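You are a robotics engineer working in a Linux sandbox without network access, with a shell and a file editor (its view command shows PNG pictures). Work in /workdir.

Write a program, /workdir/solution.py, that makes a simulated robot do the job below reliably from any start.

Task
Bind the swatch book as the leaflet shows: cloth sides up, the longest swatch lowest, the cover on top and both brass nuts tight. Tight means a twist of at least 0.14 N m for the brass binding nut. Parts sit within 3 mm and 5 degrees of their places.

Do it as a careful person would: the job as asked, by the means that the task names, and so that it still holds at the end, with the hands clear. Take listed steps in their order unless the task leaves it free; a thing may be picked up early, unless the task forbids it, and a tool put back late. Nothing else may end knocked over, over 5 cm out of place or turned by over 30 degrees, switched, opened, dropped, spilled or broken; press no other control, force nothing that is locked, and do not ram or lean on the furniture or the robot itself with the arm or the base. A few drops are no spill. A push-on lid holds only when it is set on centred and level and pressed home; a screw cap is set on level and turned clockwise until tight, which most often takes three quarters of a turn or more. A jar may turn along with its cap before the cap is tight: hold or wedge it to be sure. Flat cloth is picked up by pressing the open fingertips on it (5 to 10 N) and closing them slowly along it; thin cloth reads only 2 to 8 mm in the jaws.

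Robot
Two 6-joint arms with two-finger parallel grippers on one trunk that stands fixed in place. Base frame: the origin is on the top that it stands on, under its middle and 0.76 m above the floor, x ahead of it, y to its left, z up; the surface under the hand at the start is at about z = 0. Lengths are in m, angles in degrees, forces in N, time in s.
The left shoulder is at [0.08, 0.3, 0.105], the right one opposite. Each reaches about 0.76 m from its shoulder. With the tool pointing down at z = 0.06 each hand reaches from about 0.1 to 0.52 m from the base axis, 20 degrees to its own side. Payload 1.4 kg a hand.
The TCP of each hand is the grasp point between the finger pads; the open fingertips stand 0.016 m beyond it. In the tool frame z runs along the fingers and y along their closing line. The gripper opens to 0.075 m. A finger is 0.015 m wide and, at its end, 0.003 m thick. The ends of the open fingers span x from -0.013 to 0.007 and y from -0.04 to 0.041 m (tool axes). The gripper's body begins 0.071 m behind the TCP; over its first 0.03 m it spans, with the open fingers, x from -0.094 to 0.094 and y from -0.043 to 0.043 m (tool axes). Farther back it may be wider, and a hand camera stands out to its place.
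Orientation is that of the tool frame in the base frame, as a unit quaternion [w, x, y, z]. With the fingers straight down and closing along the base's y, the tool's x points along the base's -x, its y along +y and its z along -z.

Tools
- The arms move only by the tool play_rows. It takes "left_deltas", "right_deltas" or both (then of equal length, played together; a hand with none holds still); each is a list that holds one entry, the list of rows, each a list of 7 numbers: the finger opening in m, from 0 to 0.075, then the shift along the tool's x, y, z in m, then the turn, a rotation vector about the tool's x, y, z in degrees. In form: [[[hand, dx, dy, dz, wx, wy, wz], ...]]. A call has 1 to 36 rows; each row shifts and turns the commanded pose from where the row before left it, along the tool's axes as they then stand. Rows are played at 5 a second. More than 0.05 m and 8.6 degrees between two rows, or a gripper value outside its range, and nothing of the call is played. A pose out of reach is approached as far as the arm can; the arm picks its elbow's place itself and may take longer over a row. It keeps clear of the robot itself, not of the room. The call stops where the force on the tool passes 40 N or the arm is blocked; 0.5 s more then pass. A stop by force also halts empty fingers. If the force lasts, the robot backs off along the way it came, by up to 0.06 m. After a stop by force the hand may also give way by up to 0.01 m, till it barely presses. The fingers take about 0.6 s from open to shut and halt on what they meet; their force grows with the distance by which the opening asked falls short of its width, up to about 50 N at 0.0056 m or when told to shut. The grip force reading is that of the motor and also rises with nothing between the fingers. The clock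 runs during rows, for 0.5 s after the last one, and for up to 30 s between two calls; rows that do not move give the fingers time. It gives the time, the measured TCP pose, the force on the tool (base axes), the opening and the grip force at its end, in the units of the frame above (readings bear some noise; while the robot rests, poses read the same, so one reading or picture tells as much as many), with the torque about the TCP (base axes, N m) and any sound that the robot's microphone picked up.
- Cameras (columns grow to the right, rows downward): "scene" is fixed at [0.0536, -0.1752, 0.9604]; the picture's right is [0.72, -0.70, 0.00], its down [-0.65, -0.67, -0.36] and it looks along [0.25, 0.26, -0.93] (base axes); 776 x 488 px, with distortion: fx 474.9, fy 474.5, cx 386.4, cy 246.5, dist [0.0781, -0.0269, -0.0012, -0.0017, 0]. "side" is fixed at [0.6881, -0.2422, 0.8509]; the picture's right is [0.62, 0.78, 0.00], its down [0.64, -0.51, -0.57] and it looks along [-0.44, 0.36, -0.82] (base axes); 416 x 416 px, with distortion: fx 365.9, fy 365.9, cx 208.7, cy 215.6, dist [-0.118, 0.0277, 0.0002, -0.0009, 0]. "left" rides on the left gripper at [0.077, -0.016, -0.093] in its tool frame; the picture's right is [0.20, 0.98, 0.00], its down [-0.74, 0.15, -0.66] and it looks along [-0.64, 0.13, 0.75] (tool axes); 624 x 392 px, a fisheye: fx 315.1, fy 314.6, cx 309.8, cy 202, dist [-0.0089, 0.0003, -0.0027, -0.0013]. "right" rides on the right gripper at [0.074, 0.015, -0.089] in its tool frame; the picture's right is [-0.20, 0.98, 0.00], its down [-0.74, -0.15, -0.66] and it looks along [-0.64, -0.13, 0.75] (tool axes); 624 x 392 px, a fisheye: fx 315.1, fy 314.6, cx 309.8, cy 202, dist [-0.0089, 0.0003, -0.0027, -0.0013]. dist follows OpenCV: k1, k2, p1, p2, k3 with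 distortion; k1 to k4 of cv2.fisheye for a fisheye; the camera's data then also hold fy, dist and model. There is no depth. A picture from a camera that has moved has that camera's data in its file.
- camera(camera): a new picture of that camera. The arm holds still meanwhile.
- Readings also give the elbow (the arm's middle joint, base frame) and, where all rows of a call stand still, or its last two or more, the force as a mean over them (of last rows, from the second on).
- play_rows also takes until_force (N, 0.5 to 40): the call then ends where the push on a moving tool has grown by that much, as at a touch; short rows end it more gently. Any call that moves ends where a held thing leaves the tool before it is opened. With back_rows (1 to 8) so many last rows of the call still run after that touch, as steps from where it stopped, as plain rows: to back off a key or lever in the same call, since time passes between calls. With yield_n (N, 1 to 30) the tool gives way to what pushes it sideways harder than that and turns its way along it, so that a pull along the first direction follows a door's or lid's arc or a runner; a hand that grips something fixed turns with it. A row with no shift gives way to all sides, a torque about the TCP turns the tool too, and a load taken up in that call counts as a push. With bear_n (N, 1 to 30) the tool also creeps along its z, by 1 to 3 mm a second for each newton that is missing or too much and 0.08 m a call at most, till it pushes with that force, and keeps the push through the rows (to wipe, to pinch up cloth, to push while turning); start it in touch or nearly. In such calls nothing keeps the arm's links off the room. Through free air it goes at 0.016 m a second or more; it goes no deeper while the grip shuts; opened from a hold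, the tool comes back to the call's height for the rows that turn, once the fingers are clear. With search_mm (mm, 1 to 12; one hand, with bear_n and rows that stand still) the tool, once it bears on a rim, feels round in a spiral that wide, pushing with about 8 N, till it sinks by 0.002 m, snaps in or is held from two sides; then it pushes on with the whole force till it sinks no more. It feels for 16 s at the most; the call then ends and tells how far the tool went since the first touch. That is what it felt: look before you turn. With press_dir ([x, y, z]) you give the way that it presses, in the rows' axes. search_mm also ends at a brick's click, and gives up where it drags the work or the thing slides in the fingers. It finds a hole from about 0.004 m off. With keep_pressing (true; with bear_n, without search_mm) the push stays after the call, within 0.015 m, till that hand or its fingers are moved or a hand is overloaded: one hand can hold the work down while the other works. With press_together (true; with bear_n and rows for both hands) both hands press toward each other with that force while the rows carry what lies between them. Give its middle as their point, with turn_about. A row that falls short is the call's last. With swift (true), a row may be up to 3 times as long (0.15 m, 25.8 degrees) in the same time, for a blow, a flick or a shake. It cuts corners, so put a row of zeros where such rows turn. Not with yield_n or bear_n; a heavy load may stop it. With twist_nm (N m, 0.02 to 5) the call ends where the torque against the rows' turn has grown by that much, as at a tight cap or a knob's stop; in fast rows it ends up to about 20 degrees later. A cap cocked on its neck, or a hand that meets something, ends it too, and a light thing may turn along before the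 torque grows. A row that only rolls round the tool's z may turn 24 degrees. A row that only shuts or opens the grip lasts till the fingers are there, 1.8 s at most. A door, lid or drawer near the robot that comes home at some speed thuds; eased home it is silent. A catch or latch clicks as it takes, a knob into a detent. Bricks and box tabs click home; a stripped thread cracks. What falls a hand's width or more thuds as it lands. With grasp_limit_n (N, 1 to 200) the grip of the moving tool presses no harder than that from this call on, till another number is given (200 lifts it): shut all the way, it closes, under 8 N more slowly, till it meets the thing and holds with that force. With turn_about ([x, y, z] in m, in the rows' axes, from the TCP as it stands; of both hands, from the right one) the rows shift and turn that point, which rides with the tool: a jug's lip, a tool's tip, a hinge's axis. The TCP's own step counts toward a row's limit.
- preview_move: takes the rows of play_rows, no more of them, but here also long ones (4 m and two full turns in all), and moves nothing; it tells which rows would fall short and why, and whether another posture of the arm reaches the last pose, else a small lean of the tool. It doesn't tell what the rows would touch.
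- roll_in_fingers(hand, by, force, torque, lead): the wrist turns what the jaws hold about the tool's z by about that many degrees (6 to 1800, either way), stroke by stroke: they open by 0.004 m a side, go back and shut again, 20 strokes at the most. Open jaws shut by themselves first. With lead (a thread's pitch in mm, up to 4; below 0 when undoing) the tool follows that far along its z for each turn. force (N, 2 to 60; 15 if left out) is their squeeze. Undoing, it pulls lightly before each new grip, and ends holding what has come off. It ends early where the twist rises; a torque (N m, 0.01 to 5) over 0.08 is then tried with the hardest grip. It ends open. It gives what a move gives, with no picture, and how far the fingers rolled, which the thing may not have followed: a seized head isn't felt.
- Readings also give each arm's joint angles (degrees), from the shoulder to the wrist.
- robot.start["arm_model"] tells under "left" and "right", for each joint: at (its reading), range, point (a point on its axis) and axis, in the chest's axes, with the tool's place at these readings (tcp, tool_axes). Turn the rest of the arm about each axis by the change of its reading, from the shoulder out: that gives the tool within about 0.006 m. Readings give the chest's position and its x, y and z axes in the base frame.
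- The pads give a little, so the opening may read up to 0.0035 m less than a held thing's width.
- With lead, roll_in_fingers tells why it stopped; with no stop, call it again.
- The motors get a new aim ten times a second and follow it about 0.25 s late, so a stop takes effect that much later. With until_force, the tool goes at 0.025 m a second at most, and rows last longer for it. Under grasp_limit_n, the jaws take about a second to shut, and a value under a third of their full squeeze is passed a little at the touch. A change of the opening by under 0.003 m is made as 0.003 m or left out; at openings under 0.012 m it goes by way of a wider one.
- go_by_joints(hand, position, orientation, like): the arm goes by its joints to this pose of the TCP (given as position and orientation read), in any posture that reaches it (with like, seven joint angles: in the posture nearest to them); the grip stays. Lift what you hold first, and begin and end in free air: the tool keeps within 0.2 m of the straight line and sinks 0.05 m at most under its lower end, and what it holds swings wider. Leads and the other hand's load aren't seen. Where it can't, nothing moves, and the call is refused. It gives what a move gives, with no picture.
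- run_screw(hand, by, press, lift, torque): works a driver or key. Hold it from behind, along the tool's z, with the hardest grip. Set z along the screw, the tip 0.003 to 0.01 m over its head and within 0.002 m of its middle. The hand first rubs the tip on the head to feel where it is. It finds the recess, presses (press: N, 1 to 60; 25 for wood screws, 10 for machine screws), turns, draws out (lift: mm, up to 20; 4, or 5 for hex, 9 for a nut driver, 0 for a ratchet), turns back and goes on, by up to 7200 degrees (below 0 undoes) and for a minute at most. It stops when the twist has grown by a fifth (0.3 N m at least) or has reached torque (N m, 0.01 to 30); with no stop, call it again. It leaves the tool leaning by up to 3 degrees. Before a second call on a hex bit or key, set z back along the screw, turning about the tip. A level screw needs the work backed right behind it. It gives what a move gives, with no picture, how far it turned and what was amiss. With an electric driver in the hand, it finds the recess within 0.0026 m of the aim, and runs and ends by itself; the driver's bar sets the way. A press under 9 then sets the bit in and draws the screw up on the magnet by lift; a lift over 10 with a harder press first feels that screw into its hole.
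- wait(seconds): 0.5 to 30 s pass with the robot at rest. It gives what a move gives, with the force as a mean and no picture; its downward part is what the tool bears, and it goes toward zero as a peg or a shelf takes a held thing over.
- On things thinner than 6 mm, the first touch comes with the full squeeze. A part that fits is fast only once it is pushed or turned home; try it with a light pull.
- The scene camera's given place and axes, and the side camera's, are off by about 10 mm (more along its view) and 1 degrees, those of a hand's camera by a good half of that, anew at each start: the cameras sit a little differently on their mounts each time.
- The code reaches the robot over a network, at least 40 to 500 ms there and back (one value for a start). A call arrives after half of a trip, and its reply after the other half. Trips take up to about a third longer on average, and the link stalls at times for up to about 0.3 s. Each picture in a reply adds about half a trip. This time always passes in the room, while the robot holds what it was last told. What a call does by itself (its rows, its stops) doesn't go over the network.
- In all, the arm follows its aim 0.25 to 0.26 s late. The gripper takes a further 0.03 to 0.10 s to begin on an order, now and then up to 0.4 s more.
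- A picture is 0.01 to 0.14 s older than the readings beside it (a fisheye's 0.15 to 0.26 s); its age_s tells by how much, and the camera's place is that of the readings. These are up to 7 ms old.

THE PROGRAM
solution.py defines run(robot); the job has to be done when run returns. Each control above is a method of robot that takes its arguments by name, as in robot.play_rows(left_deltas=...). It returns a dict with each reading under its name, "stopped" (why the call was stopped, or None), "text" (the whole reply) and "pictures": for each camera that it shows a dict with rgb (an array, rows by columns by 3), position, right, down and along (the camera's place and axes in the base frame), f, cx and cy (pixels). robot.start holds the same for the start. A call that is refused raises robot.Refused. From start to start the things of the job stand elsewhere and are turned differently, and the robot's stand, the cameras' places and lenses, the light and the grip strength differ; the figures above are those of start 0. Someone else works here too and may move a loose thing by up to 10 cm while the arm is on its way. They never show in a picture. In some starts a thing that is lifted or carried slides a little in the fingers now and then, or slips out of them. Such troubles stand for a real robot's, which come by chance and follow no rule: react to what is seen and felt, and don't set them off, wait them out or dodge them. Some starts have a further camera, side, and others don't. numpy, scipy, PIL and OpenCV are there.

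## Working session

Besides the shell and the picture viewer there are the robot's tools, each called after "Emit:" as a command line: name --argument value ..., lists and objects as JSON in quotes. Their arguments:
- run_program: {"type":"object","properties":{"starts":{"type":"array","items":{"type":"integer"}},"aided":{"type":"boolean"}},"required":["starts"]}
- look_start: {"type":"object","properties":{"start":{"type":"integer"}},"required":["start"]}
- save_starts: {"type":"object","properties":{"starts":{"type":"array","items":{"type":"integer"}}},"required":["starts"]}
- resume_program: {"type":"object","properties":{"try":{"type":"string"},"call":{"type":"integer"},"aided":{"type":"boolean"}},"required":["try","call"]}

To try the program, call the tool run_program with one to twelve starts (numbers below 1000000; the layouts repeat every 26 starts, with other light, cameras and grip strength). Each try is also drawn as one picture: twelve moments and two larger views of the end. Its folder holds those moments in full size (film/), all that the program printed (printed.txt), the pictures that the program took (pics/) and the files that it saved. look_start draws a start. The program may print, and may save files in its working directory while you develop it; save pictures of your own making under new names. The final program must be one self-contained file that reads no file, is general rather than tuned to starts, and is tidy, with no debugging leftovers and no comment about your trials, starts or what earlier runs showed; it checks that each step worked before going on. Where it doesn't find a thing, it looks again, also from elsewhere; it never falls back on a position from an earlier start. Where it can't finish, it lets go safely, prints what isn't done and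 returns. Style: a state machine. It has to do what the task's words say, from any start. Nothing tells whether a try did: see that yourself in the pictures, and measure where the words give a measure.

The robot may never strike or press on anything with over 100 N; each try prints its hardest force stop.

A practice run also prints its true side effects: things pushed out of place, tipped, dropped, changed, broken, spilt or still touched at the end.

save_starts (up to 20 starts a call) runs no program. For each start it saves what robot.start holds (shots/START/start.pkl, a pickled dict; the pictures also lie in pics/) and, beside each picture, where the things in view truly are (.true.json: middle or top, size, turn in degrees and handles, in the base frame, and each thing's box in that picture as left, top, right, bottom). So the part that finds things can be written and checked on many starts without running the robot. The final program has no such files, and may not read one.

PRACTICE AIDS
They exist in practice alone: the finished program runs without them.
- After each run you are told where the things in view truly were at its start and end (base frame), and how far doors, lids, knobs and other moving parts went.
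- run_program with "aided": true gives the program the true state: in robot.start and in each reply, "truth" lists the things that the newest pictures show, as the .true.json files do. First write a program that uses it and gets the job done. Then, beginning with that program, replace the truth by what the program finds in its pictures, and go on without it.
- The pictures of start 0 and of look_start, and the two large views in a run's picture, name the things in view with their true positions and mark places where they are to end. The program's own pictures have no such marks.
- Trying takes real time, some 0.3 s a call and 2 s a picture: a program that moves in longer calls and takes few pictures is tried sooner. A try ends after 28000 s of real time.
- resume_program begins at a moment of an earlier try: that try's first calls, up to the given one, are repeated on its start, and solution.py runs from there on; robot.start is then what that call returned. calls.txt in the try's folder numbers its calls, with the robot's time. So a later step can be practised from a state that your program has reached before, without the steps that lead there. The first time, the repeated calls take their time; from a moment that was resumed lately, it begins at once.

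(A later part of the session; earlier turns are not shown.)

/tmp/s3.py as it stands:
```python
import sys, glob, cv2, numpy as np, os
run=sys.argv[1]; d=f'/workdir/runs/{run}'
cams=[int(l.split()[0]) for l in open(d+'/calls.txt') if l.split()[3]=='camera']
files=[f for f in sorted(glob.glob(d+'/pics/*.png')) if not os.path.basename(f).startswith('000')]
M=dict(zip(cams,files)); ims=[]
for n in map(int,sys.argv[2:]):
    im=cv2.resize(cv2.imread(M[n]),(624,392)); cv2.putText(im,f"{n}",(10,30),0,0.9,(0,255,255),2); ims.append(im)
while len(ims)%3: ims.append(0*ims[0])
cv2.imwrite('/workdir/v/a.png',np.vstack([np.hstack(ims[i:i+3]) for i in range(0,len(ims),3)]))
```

View /workdir/v/a.png

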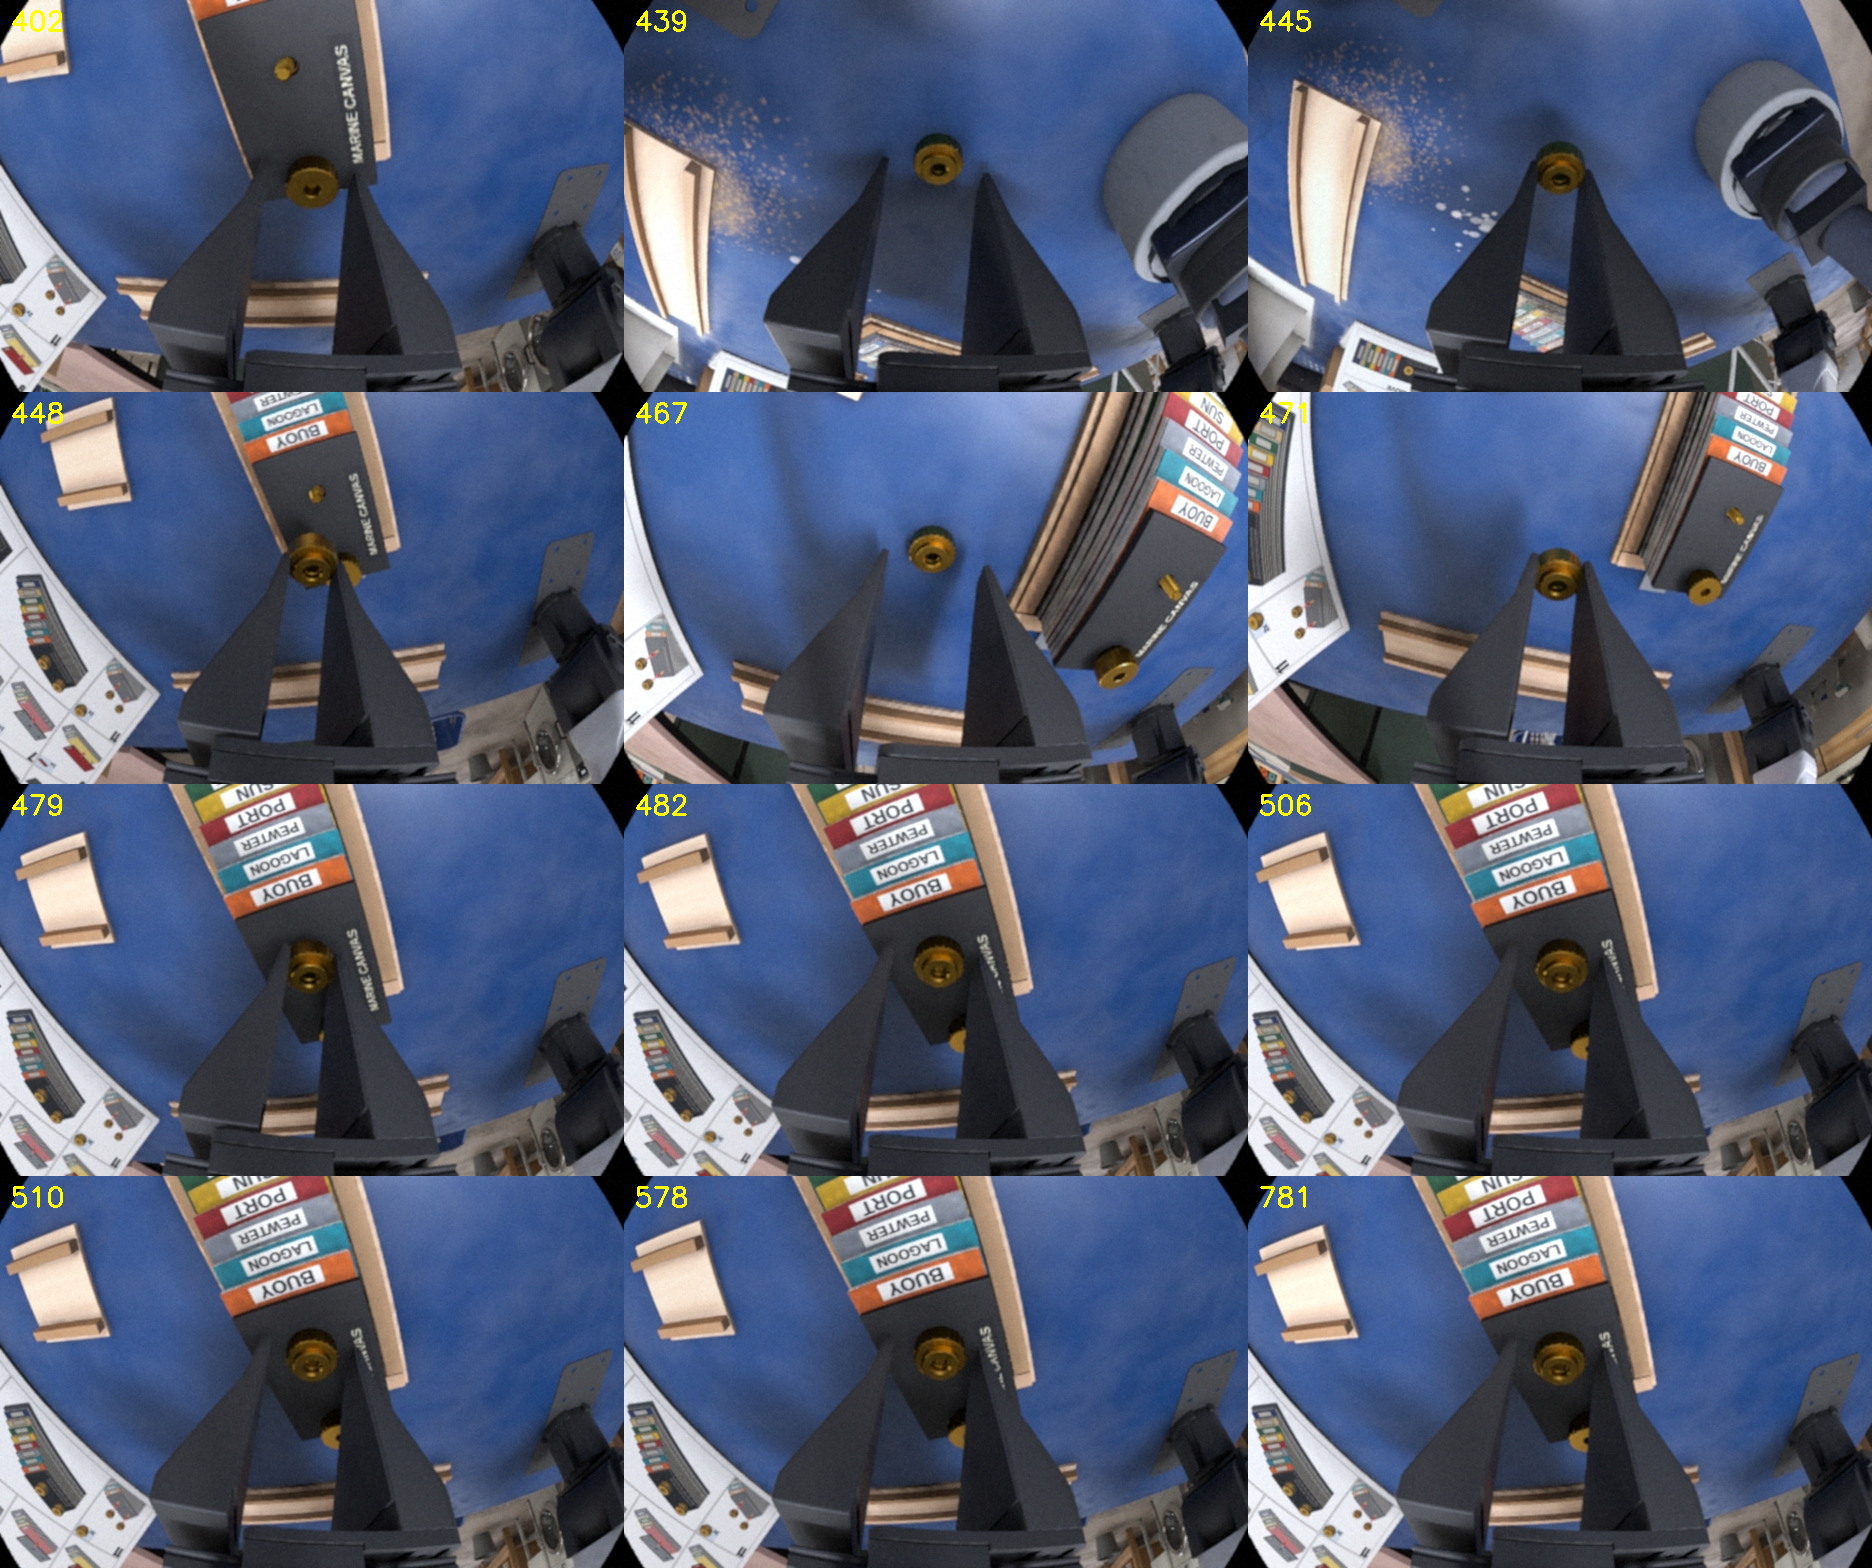

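```bash
cd /workdir && awk '$4=="camera" && $2>500 && $2<640 {printf "%s@%s ", $1, $2}' runs/045_start204/calls.txt; echo; ls runs/045_start194/film; python3 - <<'EOF'
import cv2, numpy as np, glob, os
ims=[]
for s in range(194,206):
    d=f'/workdir/runs/045_start{s}'
    f=sorted(glob.glob(d+'/pics/*_left.png')+glob.glob(d+'/pics/*_right.png'))[-1]
    im=cv2.imread(f)[20:330,150:480]; im=cv2.resize(im,None,fx=1.3,fy=1.3,interpolation=cv2.INTER_CUBIC); cv2.putText(im,str(s),(8,28),0,0.9,(0,255,255),2); ims.append(im)
cv2.imwrite('/workdir/v/b.png',np.vstack([np.hstack(ims[i:i+4]) for i in range(0,12,4)]))
EOF
```

```text
271@501.3 275@505.7 280@511.0 283@514.2 286@516.7 292@524.6 295@530.6 297@533.5 300@537.0 305@542.2 308@547.1 311@549.6 320@559.9 323@563.6 326@566.3 334@575.1 338@580.0 342@583.3 344@587.0 346@589.4 349@597.9 352@600.4 356@605.4 359@609.3 361@611.9 367@618.3 370@628.9 373@638.0 
00_0s.png
01_55s.png
02_84s.png
03_126s.png
04_178s.png
05_223s.png
06_318s.png
07_396s.png
08_545s.png
09_747s.png
10_837s.png
11_957s.png
```

View /workdir/v/b.png

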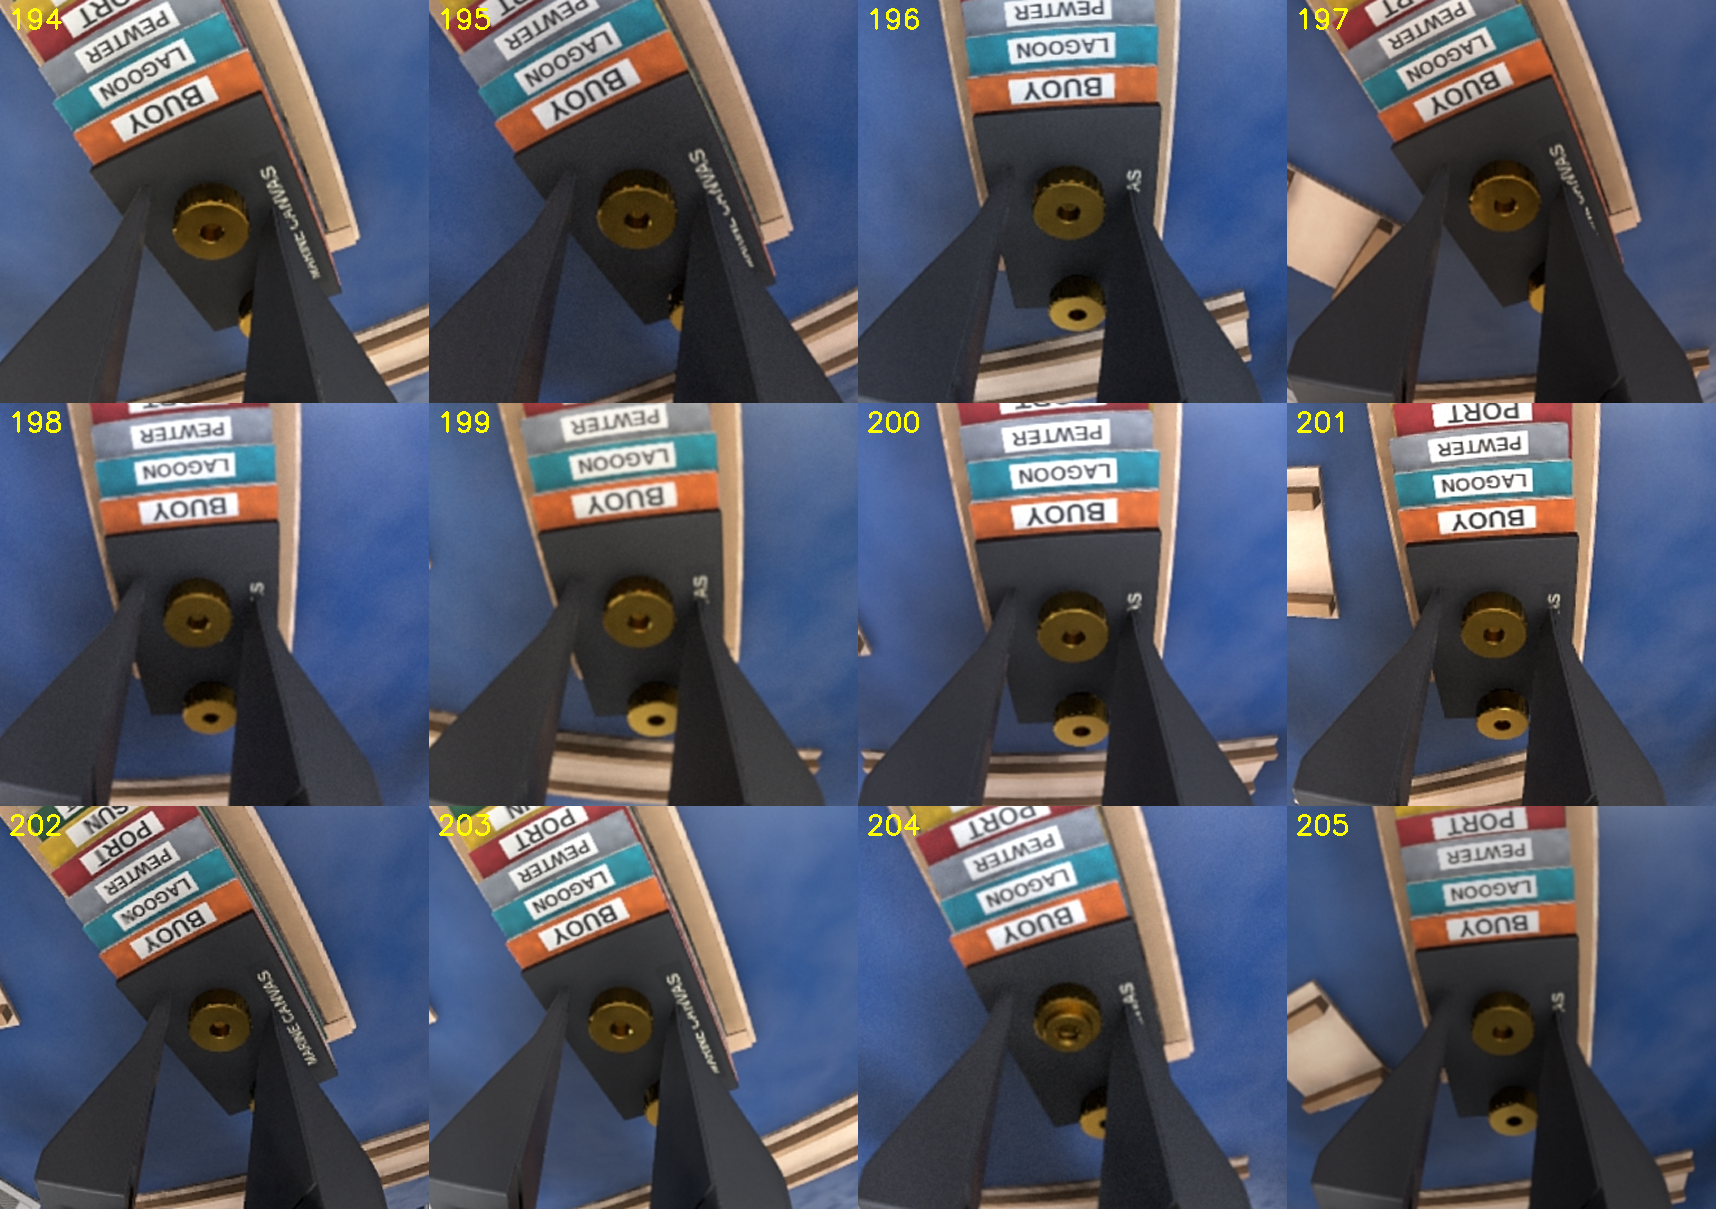

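```bash
cd /workdir && python3 /tmp/s3.py 045_start204 320 323 326 334 338 342 344 346 412
```

```text
(no output)
```

View /workdir/v/a.png

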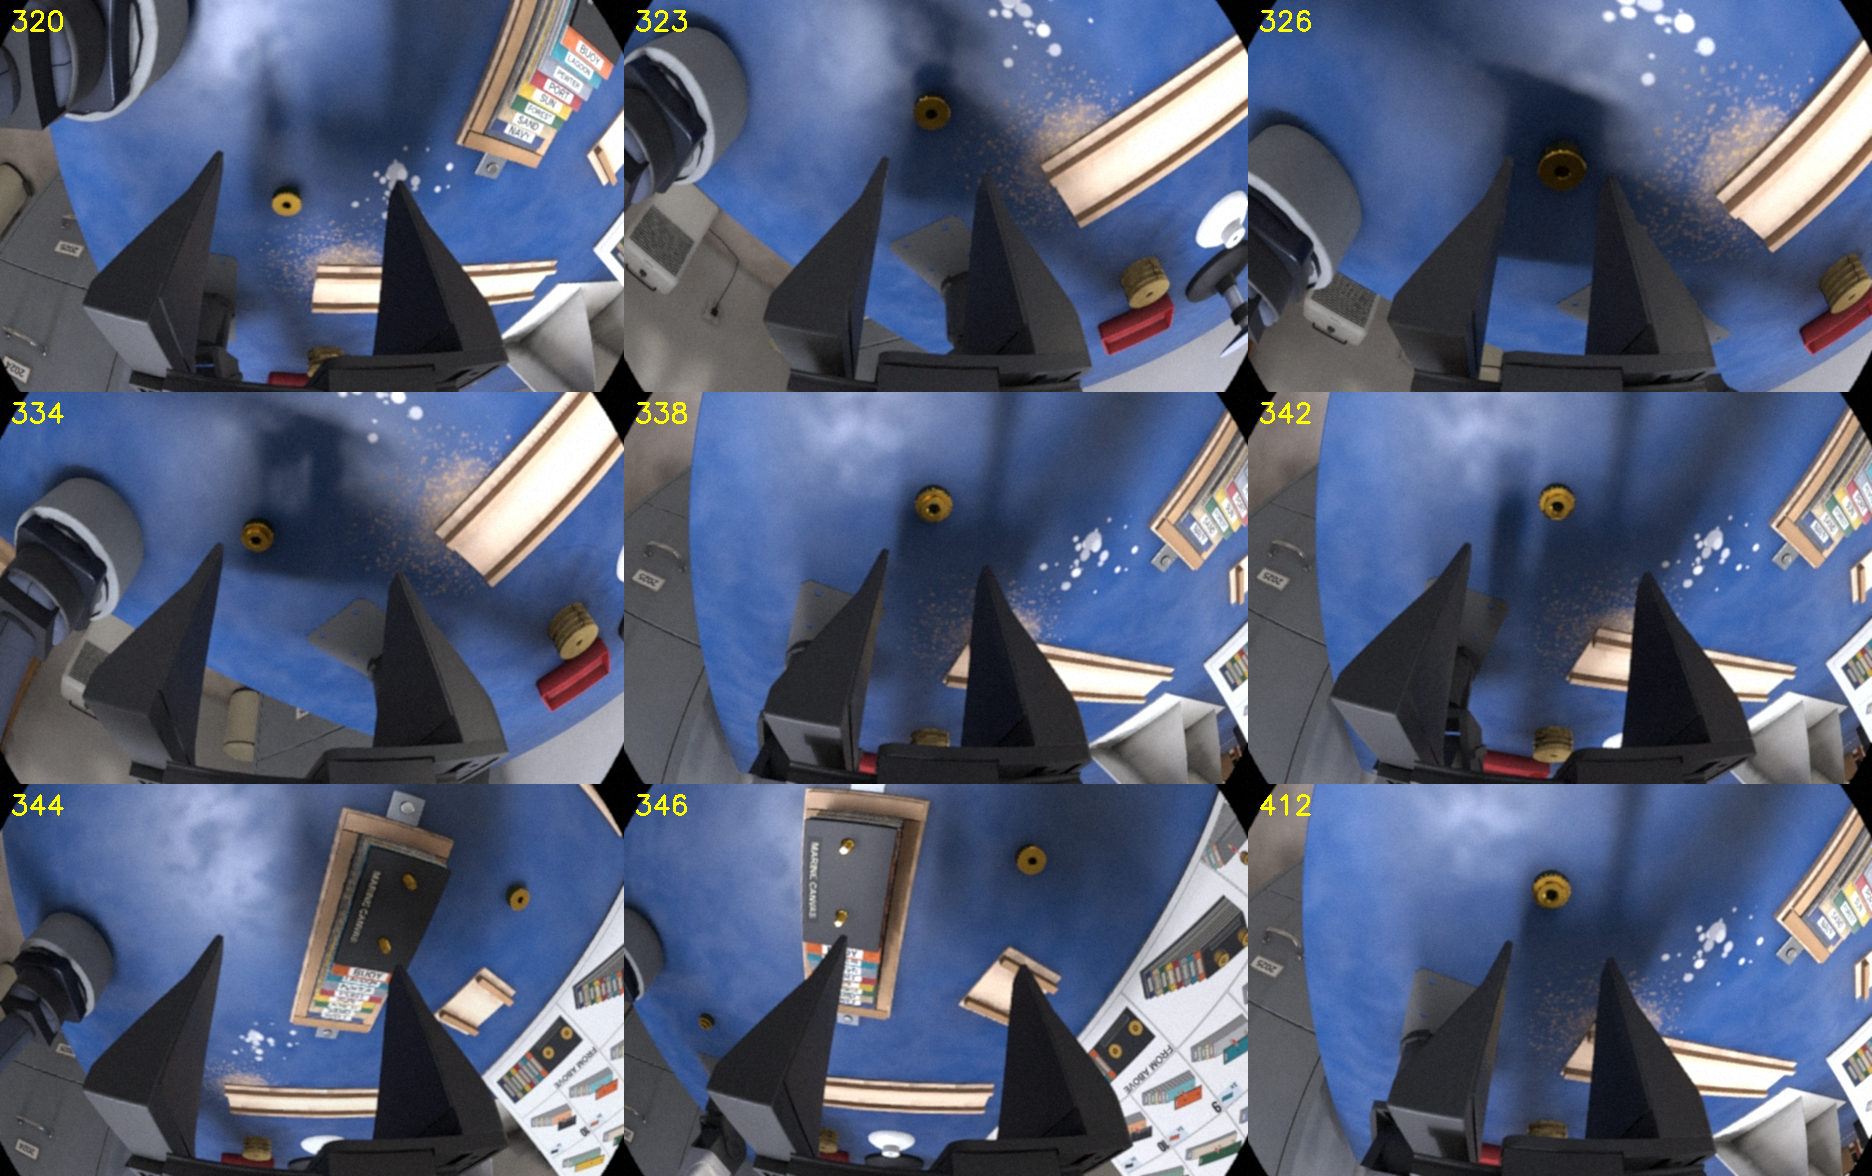

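```bash
cd /workdir && cmp solution.py runs/045_start194/solution.py && echo same; grep -n "THREAD_TURNS" src/a_head.py; python3 - <<'EOF'
for s in range(194,206):
    T=[(int(l.split()[0]),float(l.split()[1]),l.split()[3]) for l in open(f'runs/045_start{s}/calls.txt')]
    groups=[]; cur=[]
    for (n0,t0,_),(n,t,w) in zip(T,T[1:]):
        if w=='camera': groups.append((n,cur)); cur=[]
        elif w=='play_rows': cur.append(round(t-t0,1))
    # nut strokes: two calls (quick stroke, wind back), or three with a short release between
    kind=''.join('q' if len(g)==2 and 4<g[0]<7.5 and 3<g[1]<5.2 else 'T' if len(g)==3 and g[1]<1.4 and g[0]>1.2 and g[2]>1.2 else '.' for n,g in groups)
    print(s, kind[-62:])
EOF
awk '$4=="camera" && $2>230 && $2<420 {printf "%s@%s ", $1, $2}' runs/045_start194/calls.txt
```

```text
same
111:THREAD_PITCH, THREAD_TURNS = 1 * MM, 5.6
194 ................................qqqqqqqqqTT.......qqqqqqqqqTT.
195 ............................T...qqqqqqqqqTT.......qqqqqqqqqTT.
196 ..........T.................T...qqqqqqqqqTT...T...qqqqqqqqqTT.
197 ..............T..............qqqqqqqqqTT..........qqqqqqqqqTT.
198 ..........T......T..........T...qqqqqqqqqqT......TqqqqqqqqqTT.
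199 ..........T..................T..qqqqqqqqqqT.......qqqqqqqqqTT.
200 ...........................qqqqqqqqqTT...T....T...qqqqqqqqqTT.
201 ..........T.................T..TqqqqqqqqqTT......TqqqqqqqqqTT.
202 ...................T...TT..qqqqqqqqqTT........T...qqqqqqqqqTT.
203 .......T................T.......qqqqqqqqqTT...T..TqqqqqqqqqTT.
204 TTTTTTTTT..qqTTTTTTTTTTTTTTTTTT..qqTTTTTTTTTTTTTTTTTT..qqTTTTT
205 .....................T.......qqqqqqqqqTT..........qqqqqqqqqTT.
111@233.1 115@239.5 118@245.1 120@248.6 123@252.7 128@260.1 132@274.8 139@281.9 145@290.8 149@295.0 154@303.2 158@318.4 161@321.6 167@330.1 169@331.8 173@336.5 178@344.8 181@349.2 184@354.9 190@364.1 193@369.3 195@372.7 200@379.0 205@386.6 208@390.3 211@393.6 217@402.2 220@407.5 222@410.8 227@417.1 
```

View /workdir/runs/045_start194/film.png

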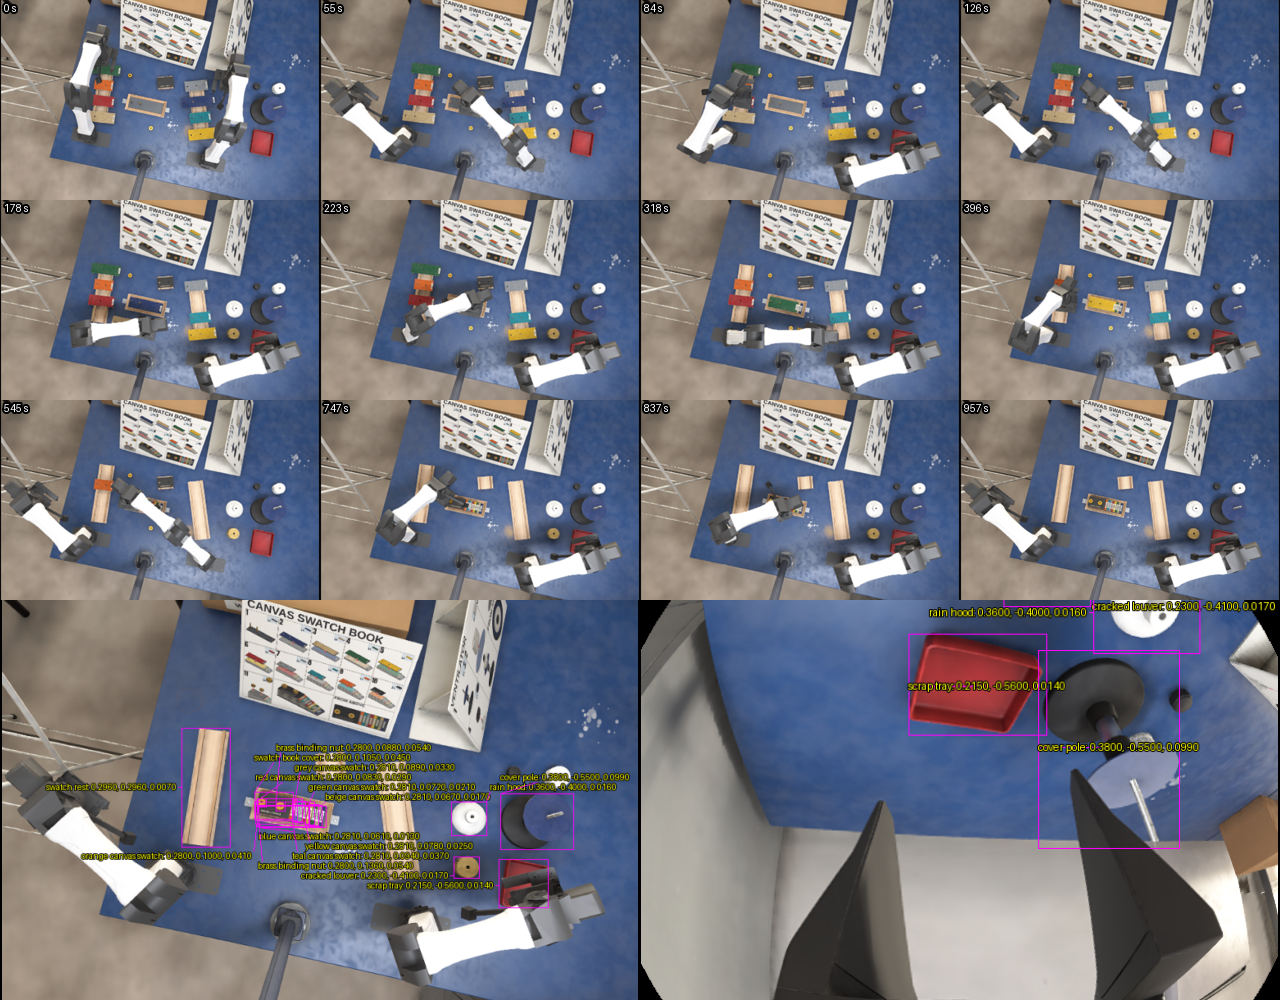

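```bash
cd /workdir && python3 /tmp/s3.py 045_start194 139 145 149 154 158 161 && python3 -c "
import cv2; im=cv2.imread('/workdir/v/a.png'); cv2.imwrite('/workdir/v/a.png', cv2.resize(im,None,fx=.7,fy=.7,interpolation=cv2.INTER_AREA))"; cmp solution.py dev/solution_045.py
```

```text
(no output)
```

View /workdir/v/a.png

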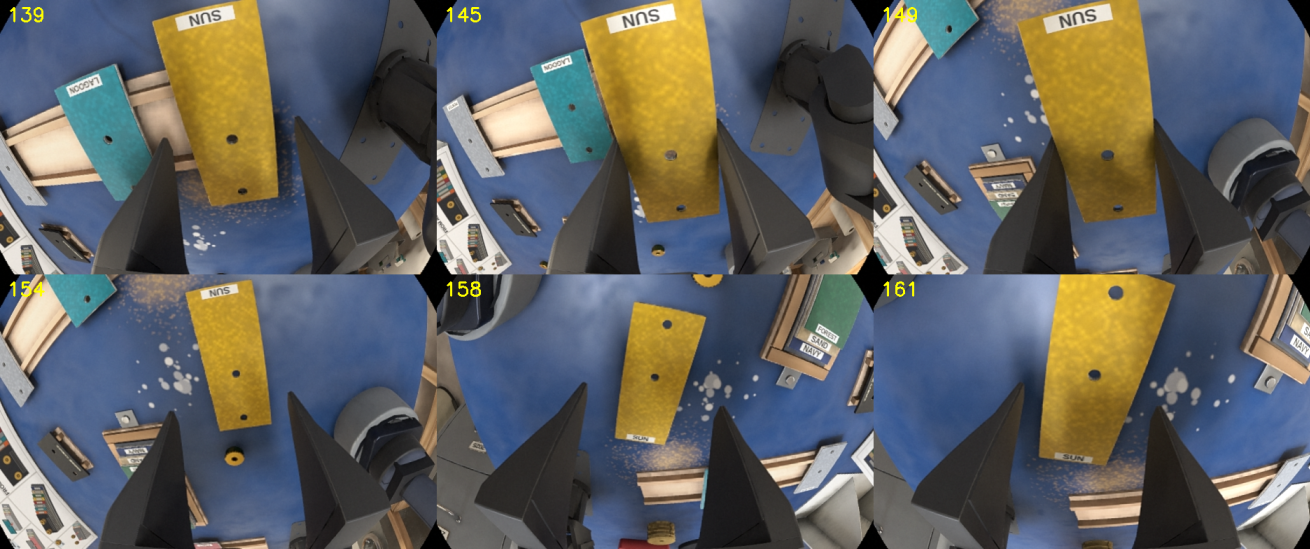

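```bash
cd /workdir && python3 /tmp/s3.py 045_start194 167 169 173 178 181 184 && python3 -c "
import cv2; im=cv2.imread('/workdir/v/a.png'); cv2.imwrite('/workdir/v/a.png', cv2.resize(im,None,fx=.7,fy=.7,interpolation=cv2.INTER_AREA))"
```

```text
(no output)
```

View /workdir/v/a.png

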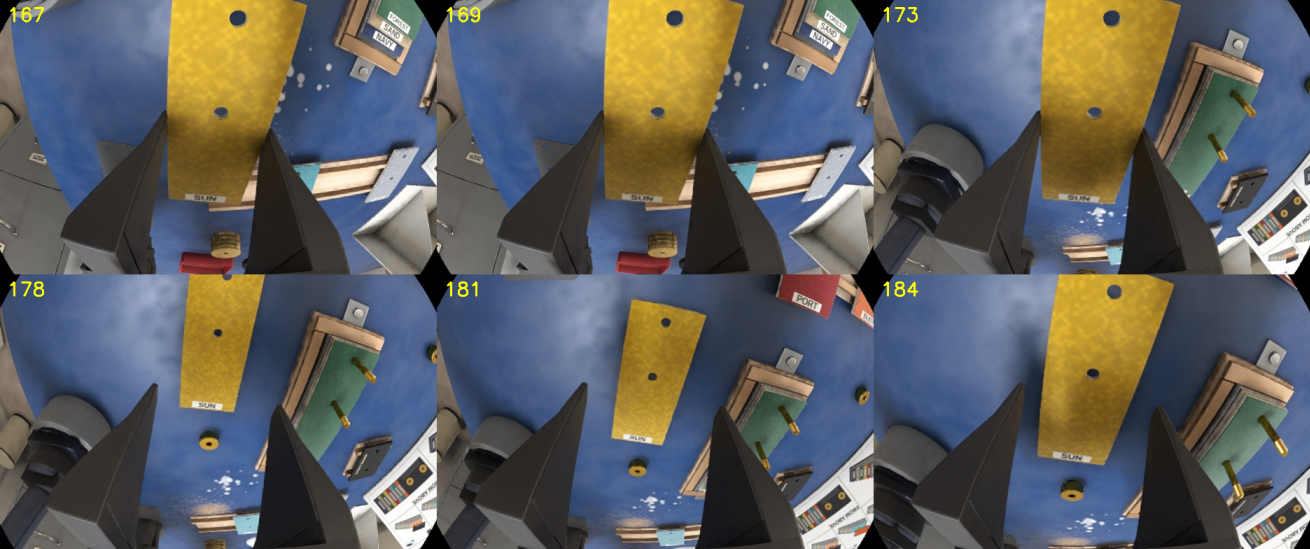

